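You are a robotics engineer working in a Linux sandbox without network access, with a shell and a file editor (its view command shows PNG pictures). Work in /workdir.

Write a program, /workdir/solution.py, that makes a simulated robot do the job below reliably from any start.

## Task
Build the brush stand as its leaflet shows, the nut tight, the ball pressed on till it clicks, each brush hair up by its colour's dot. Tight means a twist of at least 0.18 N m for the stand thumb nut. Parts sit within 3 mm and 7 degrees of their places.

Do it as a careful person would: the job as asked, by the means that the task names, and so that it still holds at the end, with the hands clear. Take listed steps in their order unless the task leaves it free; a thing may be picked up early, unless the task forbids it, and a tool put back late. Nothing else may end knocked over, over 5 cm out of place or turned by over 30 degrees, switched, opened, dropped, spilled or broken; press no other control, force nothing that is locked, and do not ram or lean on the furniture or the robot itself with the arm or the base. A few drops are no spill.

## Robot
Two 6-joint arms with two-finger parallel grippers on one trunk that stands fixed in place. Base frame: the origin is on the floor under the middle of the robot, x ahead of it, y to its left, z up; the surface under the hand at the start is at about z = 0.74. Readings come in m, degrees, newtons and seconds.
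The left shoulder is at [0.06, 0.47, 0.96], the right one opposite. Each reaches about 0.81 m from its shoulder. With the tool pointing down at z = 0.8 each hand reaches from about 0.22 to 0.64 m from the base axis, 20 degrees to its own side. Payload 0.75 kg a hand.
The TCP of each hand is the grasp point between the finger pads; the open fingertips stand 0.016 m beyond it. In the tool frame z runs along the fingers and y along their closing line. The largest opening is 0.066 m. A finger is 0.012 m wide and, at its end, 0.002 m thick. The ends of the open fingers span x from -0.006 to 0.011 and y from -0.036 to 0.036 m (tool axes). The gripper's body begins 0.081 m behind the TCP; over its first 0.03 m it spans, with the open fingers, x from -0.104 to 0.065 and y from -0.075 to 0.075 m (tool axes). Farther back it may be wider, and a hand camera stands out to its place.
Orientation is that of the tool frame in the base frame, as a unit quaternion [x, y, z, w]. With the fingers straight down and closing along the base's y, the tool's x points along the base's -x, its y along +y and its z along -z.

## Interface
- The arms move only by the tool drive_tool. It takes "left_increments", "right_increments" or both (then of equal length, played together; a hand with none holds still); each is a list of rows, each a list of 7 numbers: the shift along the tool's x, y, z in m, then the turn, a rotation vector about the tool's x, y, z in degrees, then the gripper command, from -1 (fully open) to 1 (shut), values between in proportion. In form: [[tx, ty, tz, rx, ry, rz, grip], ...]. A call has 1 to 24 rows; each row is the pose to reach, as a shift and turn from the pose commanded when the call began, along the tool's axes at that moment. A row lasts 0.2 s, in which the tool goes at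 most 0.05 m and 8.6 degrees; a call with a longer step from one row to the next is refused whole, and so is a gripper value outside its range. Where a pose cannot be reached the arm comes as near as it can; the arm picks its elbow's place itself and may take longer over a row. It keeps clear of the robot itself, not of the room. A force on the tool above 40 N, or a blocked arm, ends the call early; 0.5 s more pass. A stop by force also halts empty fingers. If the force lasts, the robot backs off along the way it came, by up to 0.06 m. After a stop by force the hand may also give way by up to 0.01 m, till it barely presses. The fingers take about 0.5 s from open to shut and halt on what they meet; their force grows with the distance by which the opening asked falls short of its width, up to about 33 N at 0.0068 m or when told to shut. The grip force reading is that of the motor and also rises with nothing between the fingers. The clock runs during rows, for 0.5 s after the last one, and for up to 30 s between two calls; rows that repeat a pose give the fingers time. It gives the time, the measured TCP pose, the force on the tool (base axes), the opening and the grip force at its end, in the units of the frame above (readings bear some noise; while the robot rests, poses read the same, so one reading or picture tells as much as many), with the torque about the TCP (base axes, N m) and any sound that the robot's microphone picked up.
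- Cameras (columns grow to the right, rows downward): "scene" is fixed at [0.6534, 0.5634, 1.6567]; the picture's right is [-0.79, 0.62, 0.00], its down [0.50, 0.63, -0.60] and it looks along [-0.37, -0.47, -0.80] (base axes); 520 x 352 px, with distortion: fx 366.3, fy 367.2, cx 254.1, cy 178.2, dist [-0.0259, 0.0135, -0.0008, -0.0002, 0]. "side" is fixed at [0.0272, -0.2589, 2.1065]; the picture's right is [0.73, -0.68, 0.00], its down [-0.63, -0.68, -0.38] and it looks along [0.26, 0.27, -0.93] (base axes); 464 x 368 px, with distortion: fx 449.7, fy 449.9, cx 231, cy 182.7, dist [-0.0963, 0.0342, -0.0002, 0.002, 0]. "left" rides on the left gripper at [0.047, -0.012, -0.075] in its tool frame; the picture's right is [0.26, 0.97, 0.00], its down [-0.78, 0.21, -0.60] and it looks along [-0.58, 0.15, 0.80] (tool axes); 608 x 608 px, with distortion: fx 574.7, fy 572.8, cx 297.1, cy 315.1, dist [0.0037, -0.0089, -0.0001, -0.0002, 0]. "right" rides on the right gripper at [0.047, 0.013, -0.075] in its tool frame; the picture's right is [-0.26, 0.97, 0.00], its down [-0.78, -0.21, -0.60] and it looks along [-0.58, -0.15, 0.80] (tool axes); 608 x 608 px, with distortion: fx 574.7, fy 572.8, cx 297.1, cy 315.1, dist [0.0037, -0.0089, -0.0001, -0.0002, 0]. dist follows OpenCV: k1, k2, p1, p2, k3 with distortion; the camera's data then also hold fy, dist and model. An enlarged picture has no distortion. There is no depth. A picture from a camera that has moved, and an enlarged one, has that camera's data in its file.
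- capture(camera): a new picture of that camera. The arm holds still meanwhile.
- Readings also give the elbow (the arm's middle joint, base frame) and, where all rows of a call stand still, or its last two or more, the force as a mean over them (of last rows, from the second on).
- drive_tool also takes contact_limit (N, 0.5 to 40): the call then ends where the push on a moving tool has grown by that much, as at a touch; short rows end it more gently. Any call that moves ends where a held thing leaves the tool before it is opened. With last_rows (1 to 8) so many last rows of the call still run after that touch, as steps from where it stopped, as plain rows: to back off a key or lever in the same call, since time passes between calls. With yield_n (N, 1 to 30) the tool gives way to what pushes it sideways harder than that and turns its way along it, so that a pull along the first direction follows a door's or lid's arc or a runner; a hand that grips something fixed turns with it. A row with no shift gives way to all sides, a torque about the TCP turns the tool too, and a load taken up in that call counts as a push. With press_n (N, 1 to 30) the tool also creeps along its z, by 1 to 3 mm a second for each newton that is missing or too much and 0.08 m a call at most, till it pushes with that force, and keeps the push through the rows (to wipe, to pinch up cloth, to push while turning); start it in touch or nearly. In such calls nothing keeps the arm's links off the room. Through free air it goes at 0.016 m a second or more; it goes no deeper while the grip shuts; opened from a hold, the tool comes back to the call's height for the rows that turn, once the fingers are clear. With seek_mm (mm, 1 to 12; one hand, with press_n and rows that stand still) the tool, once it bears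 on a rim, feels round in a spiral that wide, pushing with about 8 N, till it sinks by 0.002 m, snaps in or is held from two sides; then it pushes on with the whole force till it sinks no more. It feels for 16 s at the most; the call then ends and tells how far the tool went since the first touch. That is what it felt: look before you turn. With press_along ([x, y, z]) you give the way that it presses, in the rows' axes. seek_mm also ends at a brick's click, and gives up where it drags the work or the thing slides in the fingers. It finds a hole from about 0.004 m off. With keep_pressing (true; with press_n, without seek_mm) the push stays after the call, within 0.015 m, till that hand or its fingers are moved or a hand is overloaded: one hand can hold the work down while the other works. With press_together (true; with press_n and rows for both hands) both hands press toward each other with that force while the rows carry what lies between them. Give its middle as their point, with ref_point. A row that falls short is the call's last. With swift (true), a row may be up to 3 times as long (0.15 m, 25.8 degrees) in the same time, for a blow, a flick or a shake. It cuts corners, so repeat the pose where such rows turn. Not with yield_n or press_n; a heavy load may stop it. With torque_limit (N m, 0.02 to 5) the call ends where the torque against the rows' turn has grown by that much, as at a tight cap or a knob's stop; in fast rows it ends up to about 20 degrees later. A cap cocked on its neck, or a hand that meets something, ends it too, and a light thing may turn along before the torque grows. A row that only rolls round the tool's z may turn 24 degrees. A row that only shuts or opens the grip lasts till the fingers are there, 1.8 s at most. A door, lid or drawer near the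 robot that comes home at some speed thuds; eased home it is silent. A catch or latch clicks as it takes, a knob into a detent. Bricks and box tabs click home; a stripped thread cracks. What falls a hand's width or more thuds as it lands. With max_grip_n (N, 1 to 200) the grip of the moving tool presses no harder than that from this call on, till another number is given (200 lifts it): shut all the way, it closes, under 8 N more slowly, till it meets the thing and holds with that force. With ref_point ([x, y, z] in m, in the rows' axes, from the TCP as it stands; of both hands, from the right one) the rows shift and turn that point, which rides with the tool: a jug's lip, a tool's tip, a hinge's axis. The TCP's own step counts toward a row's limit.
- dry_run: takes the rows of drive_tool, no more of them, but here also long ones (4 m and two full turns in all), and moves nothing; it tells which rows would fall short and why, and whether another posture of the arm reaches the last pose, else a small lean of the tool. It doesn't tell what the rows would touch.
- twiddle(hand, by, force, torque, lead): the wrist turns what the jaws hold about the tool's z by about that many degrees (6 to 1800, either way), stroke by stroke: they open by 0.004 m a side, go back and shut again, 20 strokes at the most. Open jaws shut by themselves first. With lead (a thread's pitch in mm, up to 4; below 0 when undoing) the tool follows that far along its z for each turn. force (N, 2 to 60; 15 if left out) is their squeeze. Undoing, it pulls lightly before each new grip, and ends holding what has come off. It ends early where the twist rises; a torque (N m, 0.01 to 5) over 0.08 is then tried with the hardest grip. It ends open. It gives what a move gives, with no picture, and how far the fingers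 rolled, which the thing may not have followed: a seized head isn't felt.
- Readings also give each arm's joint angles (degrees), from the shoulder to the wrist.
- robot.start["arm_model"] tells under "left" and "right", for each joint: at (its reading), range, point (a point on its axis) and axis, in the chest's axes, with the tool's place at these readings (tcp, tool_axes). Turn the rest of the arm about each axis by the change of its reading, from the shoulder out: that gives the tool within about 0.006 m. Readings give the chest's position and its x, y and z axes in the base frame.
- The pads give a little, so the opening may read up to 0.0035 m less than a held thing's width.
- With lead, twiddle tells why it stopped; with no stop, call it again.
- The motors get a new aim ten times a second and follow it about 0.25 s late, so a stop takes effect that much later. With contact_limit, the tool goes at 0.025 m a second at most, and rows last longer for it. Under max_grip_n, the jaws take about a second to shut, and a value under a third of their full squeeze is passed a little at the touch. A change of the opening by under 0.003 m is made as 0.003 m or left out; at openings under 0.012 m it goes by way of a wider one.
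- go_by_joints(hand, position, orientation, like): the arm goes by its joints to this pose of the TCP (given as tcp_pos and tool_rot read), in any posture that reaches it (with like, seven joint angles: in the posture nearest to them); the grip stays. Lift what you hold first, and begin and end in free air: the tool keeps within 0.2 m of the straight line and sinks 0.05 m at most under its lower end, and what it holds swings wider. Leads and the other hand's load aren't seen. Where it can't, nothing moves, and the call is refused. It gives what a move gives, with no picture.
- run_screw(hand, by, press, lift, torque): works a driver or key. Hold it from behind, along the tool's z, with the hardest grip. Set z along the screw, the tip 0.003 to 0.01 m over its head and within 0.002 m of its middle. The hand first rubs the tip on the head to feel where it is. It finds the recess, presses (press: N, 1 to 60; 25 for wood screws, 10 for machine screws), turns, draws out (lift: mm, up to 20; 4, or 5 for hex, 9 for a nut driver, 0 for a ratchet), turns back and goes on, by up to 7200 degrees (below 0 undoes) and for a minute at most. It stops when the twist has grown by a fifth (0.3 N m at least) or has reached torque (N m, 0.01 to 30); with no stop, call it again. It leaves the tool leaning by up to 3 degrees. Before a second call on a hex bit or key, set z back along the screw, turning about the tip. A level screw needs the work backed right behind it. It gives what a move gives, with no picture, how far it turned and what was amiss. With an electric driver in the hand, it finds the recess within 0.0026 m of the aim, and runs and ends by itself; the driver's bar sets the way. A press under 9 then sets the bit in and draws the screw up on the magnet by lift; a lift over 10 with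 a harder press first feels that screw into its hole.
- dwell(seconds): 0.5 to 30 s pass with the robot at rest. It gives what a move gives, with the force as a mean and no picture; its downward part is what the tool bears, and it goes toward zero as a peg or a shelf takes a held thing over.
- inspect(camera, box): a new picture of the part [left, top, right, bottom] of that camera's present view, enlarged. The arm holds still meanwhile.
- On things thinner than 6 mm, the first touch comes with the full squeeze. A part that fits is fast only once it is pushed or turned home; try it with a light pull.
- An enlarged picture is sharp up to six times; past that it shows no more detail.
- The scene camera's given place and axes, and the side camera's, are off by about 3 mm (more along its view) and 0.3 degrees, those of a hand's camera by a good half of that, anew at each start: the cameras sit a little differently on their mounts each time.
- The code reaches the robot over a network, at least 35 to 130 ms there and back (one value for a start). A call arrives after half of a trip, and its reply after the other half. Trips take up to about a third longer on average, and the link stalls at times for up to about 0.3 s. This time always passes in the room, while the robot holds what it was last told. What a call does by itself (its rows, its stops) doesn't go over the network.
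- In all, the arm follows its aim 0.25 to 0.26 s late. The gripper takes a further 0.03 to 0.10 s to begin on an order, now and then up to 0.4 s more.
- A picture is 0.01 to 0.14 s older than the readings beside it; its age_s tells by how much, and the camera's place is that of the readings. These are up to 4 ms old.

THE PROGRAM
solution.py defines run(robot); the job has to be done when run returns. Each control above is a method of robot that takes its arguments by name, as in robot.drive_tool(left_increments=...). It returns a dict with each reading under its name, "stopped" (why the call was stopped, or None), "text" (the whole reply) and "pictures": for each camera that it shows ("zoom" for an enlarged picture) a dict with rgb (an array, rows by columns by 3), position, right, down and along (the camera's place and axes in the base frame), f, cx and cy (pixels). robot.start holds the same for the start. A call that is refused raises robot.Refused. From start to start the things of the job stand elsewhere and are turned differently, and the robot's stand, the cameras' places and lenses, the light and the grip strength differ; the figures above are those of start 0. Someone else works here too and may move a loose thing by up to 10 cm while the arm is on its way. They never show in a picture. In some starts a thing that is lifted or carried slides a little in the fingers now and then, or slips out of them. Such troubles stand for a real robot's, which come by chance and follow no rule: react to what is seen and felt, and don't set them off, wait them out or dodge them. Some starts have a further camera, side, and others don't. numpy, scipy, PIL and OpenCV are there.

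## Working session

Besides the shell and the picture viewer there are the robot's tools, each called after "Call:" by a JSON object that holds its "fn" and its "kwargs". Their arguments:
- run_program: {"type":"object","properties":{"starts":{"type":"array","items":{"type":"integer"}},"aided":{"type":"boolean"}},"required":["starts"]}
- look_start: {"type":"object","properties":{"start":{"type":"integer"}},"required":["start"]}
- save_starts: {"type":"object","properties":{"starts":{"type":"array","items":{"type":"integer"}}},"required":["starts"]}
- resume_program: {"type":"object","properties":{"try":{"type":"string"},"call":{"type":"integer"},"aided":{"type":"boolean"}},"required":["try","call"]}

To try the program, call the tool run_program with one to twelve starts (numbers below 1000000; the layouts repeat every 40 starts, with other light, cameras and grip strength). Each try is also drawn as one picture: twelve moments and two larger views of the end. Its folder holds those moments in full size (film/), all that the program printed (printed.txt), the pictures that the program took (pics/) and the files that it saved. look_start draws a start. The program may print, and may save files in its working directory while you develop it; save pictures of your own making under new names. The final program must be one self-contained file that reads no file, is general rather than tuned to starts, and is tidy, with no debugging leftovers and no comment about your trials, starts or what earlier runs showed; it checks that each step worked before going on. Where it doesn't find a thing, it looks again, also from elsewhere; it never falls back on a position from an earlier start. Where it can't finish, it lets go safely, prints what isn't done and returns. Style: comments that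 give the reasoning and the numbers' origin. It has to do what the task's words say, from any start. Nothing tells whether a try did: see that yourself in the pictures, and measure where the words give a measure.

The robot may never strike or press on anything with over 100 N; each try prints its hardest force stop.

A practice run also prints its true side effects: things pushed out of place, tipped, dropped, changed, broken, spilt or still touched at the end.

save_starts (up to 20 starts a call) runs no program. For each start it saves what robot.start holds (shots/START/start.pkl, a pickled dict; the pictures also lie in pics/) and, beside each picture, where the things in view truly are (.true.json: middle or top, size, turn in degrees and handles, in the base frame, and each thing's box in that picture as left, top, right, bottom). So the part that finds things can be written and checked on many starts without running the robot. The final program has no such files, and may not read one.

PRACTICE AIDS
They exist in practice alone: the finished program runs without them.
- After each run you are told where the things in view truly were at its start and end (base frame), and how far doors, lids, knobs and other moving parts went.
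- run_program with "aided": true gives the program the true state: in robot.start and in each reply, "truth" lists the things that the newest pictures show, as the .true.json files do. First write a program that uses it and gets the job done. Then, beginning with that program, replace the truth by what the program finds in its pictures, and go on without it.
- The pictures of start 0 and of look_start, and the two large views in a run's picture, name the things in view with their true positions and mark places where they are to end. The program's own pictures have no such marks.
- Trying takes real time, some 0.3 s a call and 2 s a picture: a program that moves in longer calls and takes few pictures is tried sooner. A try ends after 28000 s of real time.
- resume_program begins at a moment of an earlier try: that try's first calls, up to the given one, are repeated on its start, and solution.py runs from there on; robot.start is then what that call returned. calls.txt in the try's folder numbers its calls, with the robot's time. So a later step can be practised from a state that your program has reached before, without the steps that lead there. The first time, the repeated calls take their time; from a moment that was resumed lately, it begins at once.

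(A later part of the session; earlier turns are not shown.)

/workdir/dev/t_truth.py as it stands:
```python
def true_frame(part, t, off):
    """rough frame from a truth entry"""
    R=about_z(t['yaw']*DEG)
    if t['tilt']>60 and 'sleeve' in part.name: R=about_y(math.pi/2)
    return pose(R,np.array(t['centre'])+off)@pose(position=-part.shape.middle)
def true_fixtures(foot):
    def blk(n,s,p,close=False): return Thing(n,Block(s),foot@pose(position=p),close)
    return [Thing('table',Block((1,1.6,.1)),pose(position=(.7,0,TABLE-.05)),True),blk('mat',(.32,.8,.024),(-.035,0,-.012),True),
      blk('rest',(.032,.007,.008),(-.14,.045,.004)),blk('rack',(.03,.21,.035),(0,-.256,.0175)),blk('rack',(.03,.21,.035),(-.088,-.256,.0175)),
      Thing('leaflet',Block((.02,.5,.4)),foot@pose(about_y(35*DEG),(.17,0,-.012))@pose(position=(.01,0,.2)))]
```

```bash
cd /workdir && ls -la . src dev && wc -l src/*.py && cat mkd.sh mk.sh last.sh
```

```text
.:
total 224
drwxr-xr-x  9 agent agent  4096 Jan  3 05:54 .
drwxr-xr-x 22 root  root   4096 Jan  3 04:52 ..
drwxr-xr-x  2 agent agent  4096 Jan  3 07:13 __pycache__
drwxr-xr-x  2 agent agent  4096 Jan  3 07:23 dev
-rwxr-xr-x  1 agent agent   117 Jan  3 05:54 last.sh
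-rwxr-xr-x  1 agent agent    83 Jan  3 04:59 mk.sh
-rwxr-xr-x  1 agent agent    94 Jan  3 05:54 mkd.sh
-rw-r--r--  1 agent agent   603 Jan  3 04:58 mont.py
drwxr-xr-x  2 agent agent  4096 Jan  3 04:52 pics
drwxr-xr-x 40 agent agent  4096 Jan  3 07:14 runs
-rw-r--r--  1 agent agent 27056 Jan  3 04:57 s2.txt
drwxr-xr-x 42 agent agent  4096 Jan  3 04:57 shots
-rw-r--r--  1 agent agent 72499 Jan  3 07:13 solution.py
drwxr-xr-x  2 agent agent  4096 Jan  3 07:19 src
drwxr-xr-x  3 agent agent  4096 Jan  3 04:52 start0
-rw-r--r--  1 agent agent   571 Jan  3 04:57 summ.py
-rw-r--r--  1 agent agent 62844 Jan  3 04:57 summ.txt

dev:
total 212
drwxr-xr-x 2 agent agent 4096 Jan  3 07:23 .
drwxr-xr-x 9 agent agent 4096 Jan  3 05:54 ..
-rw-r--r-- 1 agent agent  322 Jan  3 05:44 all.py
-rw-r--r-- 1 agent agent  893 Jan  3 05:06 an.py
-rw-r--r-- 1 agent agent 1020 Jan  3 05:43 b1.py
-rw-r--r-- 1 agent agent 1626 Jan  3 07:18 b2.py
-rw-r--r-- 1 agent agent 1032 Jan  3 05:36 c1.py
-rw-r--r-- 1 agent agent  380 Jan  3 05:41 c2.py
-rw-r--r-- 1 agent agent 1764 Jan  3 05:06 cal1.py
-rw-r--r-- 1 agent agent 3043 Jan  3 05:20 cal2.py
-rw-r--r-- 1 agent agent 2767 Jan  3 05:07 cal3.py
-rw-r--r-- 1 agent agent 2725 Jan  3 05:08 cal4.py
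-rw-r--r-- 1 agent agent 1766 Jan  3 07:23 d1.py
-rw-r--r-- 1 agent agent 1491 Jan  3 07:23 d2.py
-rw-r--r-- 1 agent agent 4252 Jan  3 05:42 dims.py
-rw-r--r-- 1 agent agent  793 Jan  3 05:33 f1.py
-rw-r--r-- 1 agent agent 1058 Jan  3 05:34 f2.py
-rw-r--r-- 1 agent agent  853 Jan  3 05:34 f3.py
-rw-r--r-- 1 agent agent 1528 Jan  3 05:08 fr1.py
-rw-r--r-- 1 agent agent  632 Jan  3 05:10 fr2.py
-rw-r--r-- 1 agent agent 1241 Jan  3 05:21 fr3.py
-rw-r--r-- 1 agent agent 1461 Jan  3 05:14 g1.py
-rw-r--r-- 1 agent agent 1266 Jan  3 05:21 g2.py
-rw-r--r-- 1 agent agent 1414 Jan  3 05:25 k1.py
-rw-r--r-- 1 agent agent  715 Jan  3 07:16 m1.py
-rw-r--r-- 1 agent agent 2295 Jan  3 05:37 off.py
-rw-r--r-- 1 agent agent 1850 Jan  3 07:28 p1.py
-rw-r--r-- 1 agent agent 1289 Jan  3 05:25 t1.py
-rw-r--r-- 1 agent agent 1113 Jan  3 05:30 t2.py
-rw-r--r-- 1 agent agent 3115 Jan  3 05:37 t3.py
-rw-r--r-- 1 agent agent  155 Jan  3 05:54 t4.py
-rw-r--r-- 1 agent agent 1290 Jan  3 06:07 t5.py
-rw-r--r-- 1 agent agent 1952 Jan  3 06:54 t6.py
-rw-r--r-- 1 agent agent 1377 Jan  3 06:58 t7.py
-rw-r--r-- 1 agent agent 1203 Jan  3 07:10 t8.py
-rw-r--r-- 1 agent agent 1029 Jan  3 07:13 t9.py
-rw-r--r-- 1 agent agent 4384 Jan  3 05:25 t_arm0.py
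-rw-r--r-- 1 agent agent  319 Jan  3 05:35 t_arm0b.py
-rw-r--r-- 1 agent agent 2154 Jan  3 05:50 t_dbg.py
-rw-r--r-- 1 agent agent 3726 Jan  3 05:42 t_foot.py
-rw-r--r-- 1 agent agent 1230 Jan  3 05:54 t_log.py
-rw-r--r-- 1 agent agent  738 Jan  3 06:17 t_truth.py
-rw-r--r-- 1 agent agent 1245 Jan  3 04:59 x1.py
-rw-r--r-- 1 agent agent 1493 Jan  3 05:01 x2.py
-rw-r--r-- 1 agent agent 2240 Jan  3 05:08 x3.py
-rw-r--r-- 1 agent agent 1854 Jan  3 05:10 x4.py
-rw-r--r-- 1 agent agent 1332 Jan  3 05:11 x5.py
-rw-r--r-- 1 agent agent 1745 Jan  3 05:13 x6.py
-rw-r--r-- 1 agent agent 1639 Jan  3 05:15 x7.py
-rw-r--r-- 1 agent agent 2723 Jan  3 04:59 x_base.py
-rw-r--r-- 1 agent agent 2132 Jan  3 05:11 x_kin.py

src:
total 100
drwxr-xr-x 2 agent agent  4096 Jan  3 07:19 .
drwxr-xr-x 9 agent agent  4096 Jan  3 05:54 ..
-rw-r--r-- 1 agent agent  2767 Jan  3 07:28 a_geometry.py
-rw-r--r-- 1 agent agent  3291 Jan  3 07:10 b_kinematics.py
-rw-r--r-- 1 agent agent  9136 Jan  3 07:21 c_shapes.py
-rw-r--r-- 1 agent agent 12057 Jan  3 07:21 d_vision.py
-rw-r--r-- 1 agent agent 16620 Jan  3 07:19 e_arm.py
-rw-r--r-- 1 agent agent  7008 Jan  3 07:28 f_kit.py
-rw-r--r-- 1 agent agent 13588 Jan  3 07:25 g_finding.py
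-rw-r--r-- 1 agent agent  5554 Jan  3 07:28 h_planning.py
-rw-r--r-- 1 agent agent  7980 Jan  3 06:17 i_job.py
  106 src/a_geometry.py
   73 src/b_kinematics.py
  191 src/c_shapes.py
  229 src/d_vision.py
  335 src/e_arm.py
  147 src/f_kit.py
  262 src/g_finding.py
  111 src/h_planning.py
  167 src/i_job.py
 1621 total
#!/bin/bash
cd /workdir; ./mk.sh src/[a-y]_*.py dev/t_log.py dev/t_truth.py dev/t_dbg.py "$@"
#!/bin/bash
cd /workdir; cat "$@" > solution.py; python3 -m py_compile solution.py
#!/bin/bash
# newest run folders
n=$(ls /workdir/runs | cut -d_ -f1 | sort -n | tail -1); ls -d /workdir/runs/${n}_*
```

```bash
cd /workdir && cat src/a_geometry.py src/b_kinematics.py src/c_shapes.py
```

```text
import collections
import functools
import itertools
import math

import cv2
import numpy as np
from scipy.ndimage import gaussian_filter
from scipy.optimize import least_squares
from scipy.spatial.distance import cdist
from scipy.spatial.transform import Rotation

MM = 0.001
DEG = math.pi / 180
X, Y, Z = np.eye(3)


# ---------------------------------------------------------------------------
# Poses (4 x 4 matrices; metres and radians throughout)
# ---------------------------------------------------------------------------

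def first(items):
    return items[0]


def norm(vector):
    return float(np.linalg.norm(vector))


def unit(vectors):
    return vectors / np.maximum(np.linalg.norm(vectors, axis=-1, keepdims=True), 1e-12)


def wrap(angle, period=2 * math.pi):
    return (angle + period / 2) % period - period / 2


def heading(vector):
    return math.atan2(vector[1], vector[0])


def level(azimuth):
    return np.array([math.cos(azimuth), math.sin(azimuth), 0.0])


def between(a, b):
    return math.atan2(norm(np.cross(a, b)), float(np.dot(a, b)))


def turn(vector):
    return cv2.Rodrigues(np.array(vector, float))[0]


def turn_vector(rotation):
    return Rotation.from_matrix(rotation[:3, :3]).as_rotvec()


def swing(a, b):
    """The smallest rotation that takes direction a to direction b."""
    axis = np.cross(a, b)
    if norm(axis) < 1e-9:
        axis = np.cross(a, X if abs(a[0]) < 0.9 else Y)
    return turn(unit(axis) * between(a, b))


def pose(rotation=None, position=(0, 0, 0)):
    result = np.eye(4)
    if rotation is not None:
        result[:3, :3] = rotation
    result[:3, 3] = position
    return result


def inverse(frame):
    return pose(frame[:3, :3].T, -frame[:3, :3].T @ frame[:3, 3])


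def apply(frame, points):
    return np.asarray(points, float) @ frame[:3, :3].T + frame[:3, 3]


def shifted(frame, shift):
    return pose(frame[:3, :3], frame[:3, 3] + shift)


def nudged(frame, step):
    """The frame shifted by step[:3] and turned about its own origin by step[3:]."""
    return pose(turn(step[3:]) @ frame[:3, :3], frame[:3, 3] + step[:3])


def difference(a, b):
    """The step for which nudged(b, step) is a."""
    return np.r_[a[:3, 3] - b[:3, 3], turn_vector(a[:3, :3] @ b[:3, :3].T)]


def grid(sides, step):
    """Points that fill a level rectangle about the origin, indexed by x and y."""
    xs, ys = (step * np.arange(-(side / 2 // step), side / 2 // step + 1) for side in sides)
    return np.stack(np.broadcast_arrays(xs[:, None], ys[None], 0.0), -1)


def tool_axes(azimuth, tilt, roll=0.0):
    """Fingers down, then raised by tilt towards azimuth; the camera is on the near side."""
    return turn(azimuth * Z) @ turn(-tilt * Y) @ np.diag([-1.0, 1.0, -1.0]) @ turn(roll * Z)


# ---------------------------------------------------------------------------
# The arm's kinematics, about its shoulder (lengths and ranges: arm_model)
# ---------------------------------------------------------------------------

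UPPER_ARM = np.array([0.05955, 0.0, 0.3])
FOREARM = 0.3
HAND = 0.1997
WIDEST = 0.066
FINGER_TIP = 16 * MM
FINGER_MIDDLE = 2.7 * MM
# The stretched arm spans 0.606 m; the last 5 mm are left for corrections.
LONGEST_SPAN = 0.601
# The joints' ranges, less 3 degrees for the same purpose.
LOWEST = np.array([-172, -101, 5, -172, -102, -172]) * DEG
HIGHEST = np.array([172, 67, 175, 172, 123, 172]) * DEG


def about_z(angle):
    c, s = math.cos(angle), math.sin(angle)
    return np.array([[c, -s, 0.0], [s, c, 0.0], [0.0, 0.0, 1.0]])


def about_y(angle):
    c, s = math.cos(angle), math.sin(angle)
    return np.array([[c, 0.0, s], [0.0, 1.0, 0.0], [-s, 0.0, c]])


def links(joints):
    """The tool's pose, the elbow, the wrist and the six joint axes."""
    waist = about_z(joints[0])
    upper = waist @ about_y(joints[1])
    fore = upper @ about_y(joints[2]) @ about_z(joints[3])
    hand = fore @ about_y(joints[4]) @ about_z(joints[5])
    elbow = upper @ UPPER_ARM
    wrist = elbow + FOREARM * fore[:, 2]
    axes = np.array([Z, waist[:, 1], waist[:, 1], fore[:, 2], fore[:, 1], hand[:, 2]])
    return pose(hand, wrist + HAND * hand[:, 2]), elbow, wrist, axes


def postures(tool):
    """The elbow-up postures (none, one or two) that put the tool at this pose."""
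    x, y, z = tool[:3, 3] - HAND * tool[:3, 2]
    out = math.hypot(x, y)
    span = math.hypot(out, z)
    if span > LONGEST_SPAN or out < 0.07:
        return []
    upper, crook = math.hypot(UPPER_ARM[0], UPPER_ARM[2]), math.atan2(UPPER_ARM[0], UPPER_ARM[2])
    bend = math.acos((span ** 2 - upper ** 2 - FOREARM ** 2) / (2 * upper * FOREARM))
    waist = math.atan2(y, x)
    shoulder = math.atan2(out, z) - math.atan2(FOREARM * math.sin(bend), upper + FOREARM * math.cos(bend)) - crook
    elbow = bend + crook
    rest = (about_z(waist) @ about_y(shoulder + elbow)).T @ tool[:3, :3]
    roll, pitch = math.atan2(rest[1, 2], rest[0, 2]), math.acos(max(-1.0, min(1.0, rest[2, 2])))
    spin = math.atan2(rest[2, 1], -rest[2, 0])
    both = (np.array([waist, shoulder, elbow, roll, pitch, spin]),
            np.array([waist, shoulder, elbow, wrap(roll + math.pi), -pitch, wrap(spin + math.pi)]))
    return [joints for joints in both if (joints > LOWEST).all() and (joints < HIGHEST).all()]


def gravity_torques(joints, push=0.0):
    """What the links' weight puts on each joint, in N m, while the fingertips push down with that force.

    The masses are those usual for an arm of this size.
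    """
    tool, elbow, wrist, axes = links(joints)
    weights = np.r_[9.81 * np.array([0.0, 0.79, 0.32, 0.41, 0.115, 0.59]), -push]
    middles = np.array([0 * elbow, 0.69 * elbow, elbow + 0.35 * (wrist - elbow), elbow + 0.84 * (wrist - elbow),
                        *apply(tool, [(0, 0, -0.153), (-0.024, 0, -0.078), (FINGER_MIDDLE, 0, FINGER_TIP)])])
    pivots = np.array([0 * elbow, 0 * elbow, elbow, wrist, wrist, wrist])
    levers = np.array([weights[k:] @ (middles[k:] - pivots[k]) for k in range(6)])
    return axes[:, 1] * levers[:, 0] - axes[:, 0] * levers[:, 1]


# ---------------------------------------------------------------------------
# Shapes: what a thing looks like from anywhere, and the room it takes
# ---------------------------------------------------------------------------

def circle(centre, radius, count, axes=(X, Y)):
    """Points and tangents round a circle."""
    angles = (np.arange(count)[:, None] + 0.5) * 2 * math.pi / count
    outward = np.cos(angles) * axes[0] + np.sin(angles) * axes[1]
    return centre + radius * outward, np.cos(angles) * axes[1] - np.sin(angles) * axes[0]


def line(start, end, count):
    """Points and tangents along a line; the ends are left out, for corners blur."""
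    return start + np.linspace(0.12, 0.88, count)[:, None] * (end - start), np.tile(unit(end - start), (count, 1))


def around(corners, count):
    """Evenly spaced points and tangents round a polygon."""
    sides = np.roll(corners, -1, axis=0) - corners
    ends = np.cumsum(np.linalg.norm(sides, axis=1))
    along = (np.arange(count) + 0.5) / count * ends[-1]
    side = np.searchsorted(ends, along)
    return (corners + sides)[side] - (ends[side] - along)[:, None] * unit(sides)[side], unit(sides)[side]


def square(half, height):
    return [np.array([x * half, y * half, height]) for x, y in ((1, 1), (-1, 1), (-1, -1), (1, -1))]


def square_edges(half, height, count=10):
    corners = square(half, height)
    return [line(corners[k - 1], corners[k], count) for k in range(4)]


def station(index, radius, height):
    """One of the eight places round the post; they lie half a step off its flats."""
    return radius * level((22.5 + 45 * index) * DEG) + height * Z


def station_circles(radius, height, size, count=14):
    return [circle(station(k, radius, height), size, count) for k in range(8)]


class Turned:
    """A turned part: its profile as (radius, height) in mm, anticlockwise from below.

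    The origin is the middle of its underside. sharp is the stretch of the
    profile that shows clear edges, and marks are further edges on the part.
    A smooth part is convex and shows only its silhouette and marks.
    """

    CELL = 0.2 * MM
    BORDER = 15 * MM

    def __init__(self, profile, marks=(), sharp=slice(None), smooth=False):
        self.profile = np.array(profile, float) * MM
        self.sharp = [] if smooth else self.profile[sharp]
        self.mesh = np.vstack([circle(z * Z, r, 32)[0] for r, z in self.profile]) if smooth else None
        self.radius, self.height = self.profile.max(0)
        self.middle = 0.5 * self.height * Z
        self.size = math.hypot(self.radius, self.height / 2)
        rims = [circle(z * Z, r, 72 if r > 20 * MM else 44 if r > 5.5 * MM else 14) for r, z in self.sharp if r > 0]
        self.edges = rims + list(marks)
        rings = np.vstack([np.linspace(a, b, 1 + int(norm(b - a) / (8 * MM)), endpoint=False)
                           for a, b in zip(self.profile, np.roll(self.profile, -1, axis=0))])
        self.skin = np.vstack([circle(z * Z, r, 4 + int(r / (1.2 * MM)))[0] for r, z in rings])
        columns, rows = ((self.profile.max(0) + [self.BORDER, 2 * self.BORDER]) / self.CELL).astype(int)
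        filled = np.zeros((rows, columns), np.uint8)
        cv2.fillPoly(filled, [np.round((self.profile + [0, self.BORDER]) / self.CELL).astype(np.int32)], 1)
        self.depths = self.CELL * (cv2.distanceTransform(1 - filled, cv2.DIST_L2, 5)
                                   - np.maximum(cv2.distanceTransform(filled, cv2.DIST_L2, 5) - 1, 0))
        self.tops = np.where(filled.any(0), self.CELL * (rows - 1 - filled[::-1].argmax(0)) - self.BORDER, -1)

    def top(self, points):
        """The height of its top over or under points; far below where it has none."""
        across = np.hypot(points[..., 0], points[..., 1]) / self.CELL
        return self.tops[np.minimum(across.astype(int), len(self.tops) - 1)]

    def distance(self, points):
        """How far points are from the surface; below zero inside."""
        across = np.hypot(points[..., 0], points[..., 1]) / self.CELL
        up = (points[..., 2] + self.BORDER) / self.CELL
        row, column = np.clip(up, 0, len(self.depths) - 1), np.minimum(across, self.depths.shape[1] - 1)
        beyond = self.CELL * np.hypot(across - column, up - row)
        return self.depths[(row + 0.5).astype(int), (column + 0.5).astype(int)] + beyond

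    def hides(self, points, eye):
        """Which points this shape hides from the eye."""
        rays = eye - points
        flat = np.maximum((rays[:, :2] ** 2).sum(1), 1e-12)
        nearest = -(points[:, :2] * rays[:, :2]).sum(1) / flat
        half = np.sqrt(np.maximum(nearest ** 2 + (self.radius ** 2 - (points[:, :2] ** 2).sum(1)) / flat, 0))
        ends = (np.array([[0], [self.height]]) - points[:, 2]) / np.where(rays[:, 2] == 0, 1e-12, rays[:, 2])
        first = np.maximum.reduce([nearest - half, ends.min(0), 0 * half])
        last = np.minimum.reduce([nearest + half, ends.max(0), 0 * half + 1])
        crossing = first < last
        along = first[crossing, None] + np.linspace(0.02, 0.98, 24) * (last - first)[crossing, None]
        samples = points[crossing, None] + along[..., None] * rays[crossing, None]
        crossing[crossing] = (self.distance(samples) < -0.5 * self.CELL).any(1)
        return crossing

    def outline(self, eye):
        """Points and tangents of all edges and limbs as from the eye, and which of them show."""
        edges = list(self.edges)
        if self.mesh is not None:
            rays = (self.mesh - eye) @ swing(Z, self.middle - eye)
            corners = self.mesh[cv2.convexHull(np.float32(rays[:, :2] / rays[:, 2:]), returnPoints=False)[:, 0]]
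            edges.append(around(corners, 90))
        real = [True] * len(edges)
        for (r0, z0), (r1, z1) in zip(self.sharp, self.sharp[1:]):
            if z1 > z0 and r0 > 0 and r1 > 0:
                cosine = (r0 + (r1 - r0) * (eye[2] - z0) / (z1 - z0)) / max(math.hypot(*eye[:2]), 1e-9)
                for sense in (-1, 1):
                    side = level(heading(eye) + sense * math.acos(np.clip(cosine, -1, 1)))
                    count = 30 if z1 - z0 > 50 * MM else 12 if z1 - z0 > 17 * MM else 6 if z1 - z0 > 3.5 * MM else 2
                    edges.append(line(r0 * side + z0 * Z, r1 * side + z1 * Z, count))
                    real.append(abs(cosine) < 0.95)
        points, tangents = (np.vstack(column) for column in zip(*edges))
        return points, tangents, np.repeat(real, [len(edge[0]) for edge in edges]) & ~self.hides(points, eye)


class Group:
    """Several things taken as one shape, in the frame of the first."""

    def __init__(self, things):
        self.members = [(thing.shape, inverse(things[0].frame) @ thing.frame) for thing in things]
        self.middle, self.radius = things[0].shape.middle, things[0].shape.radius

    def outline(self, eye):
        columns = []
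        for shape, place in self.members:
            points, tangents, shown = shape.outline(apply(inverse(place), eye))
            points = apply(place, points)
            for other, there in self.members:
                if other is not shape:
                    shown &= ~other.hides(apply(inverse(there), points), apply(inverse(there), eye))
            columns.append((points, tangents @ place[:3, :3].T, shown))
        return [np.concatenate(column) for column in zip(*columns)]


class Block:
    """A box about its middle."""

    def __init__(self, sides):
        self.half = np.array(sides) / 2
        self.middle = np.zeros(3)
        self.size = norm(self.half)

    def distance(self, points):
        beyond = abs(points) - self.half
        return np.linalg.norm(np.maximum(beyond, 0), axis=-1) + np.minimum(beyond.max(-1), 0)

    def top(self, points):
        return np.where((abs(points[..., :2]) < self.half[:2]).all(-1), self.half[2], -1)

    def hides(self, points, eye):
        # A millimetre is taken off each side, so that what lies against the box stays in sight.
        slabs = (np.array([[[-1]], [[1]]]) * (self.half - MM) - points) / (eye - points + 1e-12)
        return np.maximum(slabs.min(0).max(1), 0) < slabs.max(0).min(1)


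class Cluster:
    """An arm as an obstacle to the other: its balls, the mere points among them thinned out.

    They are made 15 mm fatter, for near itself the robot would steer off the commanded path.
    """

    middle, size = np.zeros(3), 9.0

    def __init__(self, balls):
        self.balls = np.vstack([balls[balls[:, 3] > 0] + (0, 0, 0, 15 * MM), balls[balls[:, 3] == 0][::5] + (0, 0, 0, 5 * MM)])

    def distance(self, points):
        return (cdist(points, self.balls[:, :3]) - self.balls[:, 3]).min(1)


class Thing:
    """A shape with a name, a paint and, once it has been seen, a place. The fingers may come close to some."""

    def __init__(self, name, shape, frame=None, close=False, paint=None):
        self.name, self.shape, self.frame, self.close, self.paint = name, shape, frame, close, paint

    @property
    def middle(self):
        return apply(self.frame, self.shape.middle)

    @property
    def axis(self):
        return self.frame[:3, 2]
```

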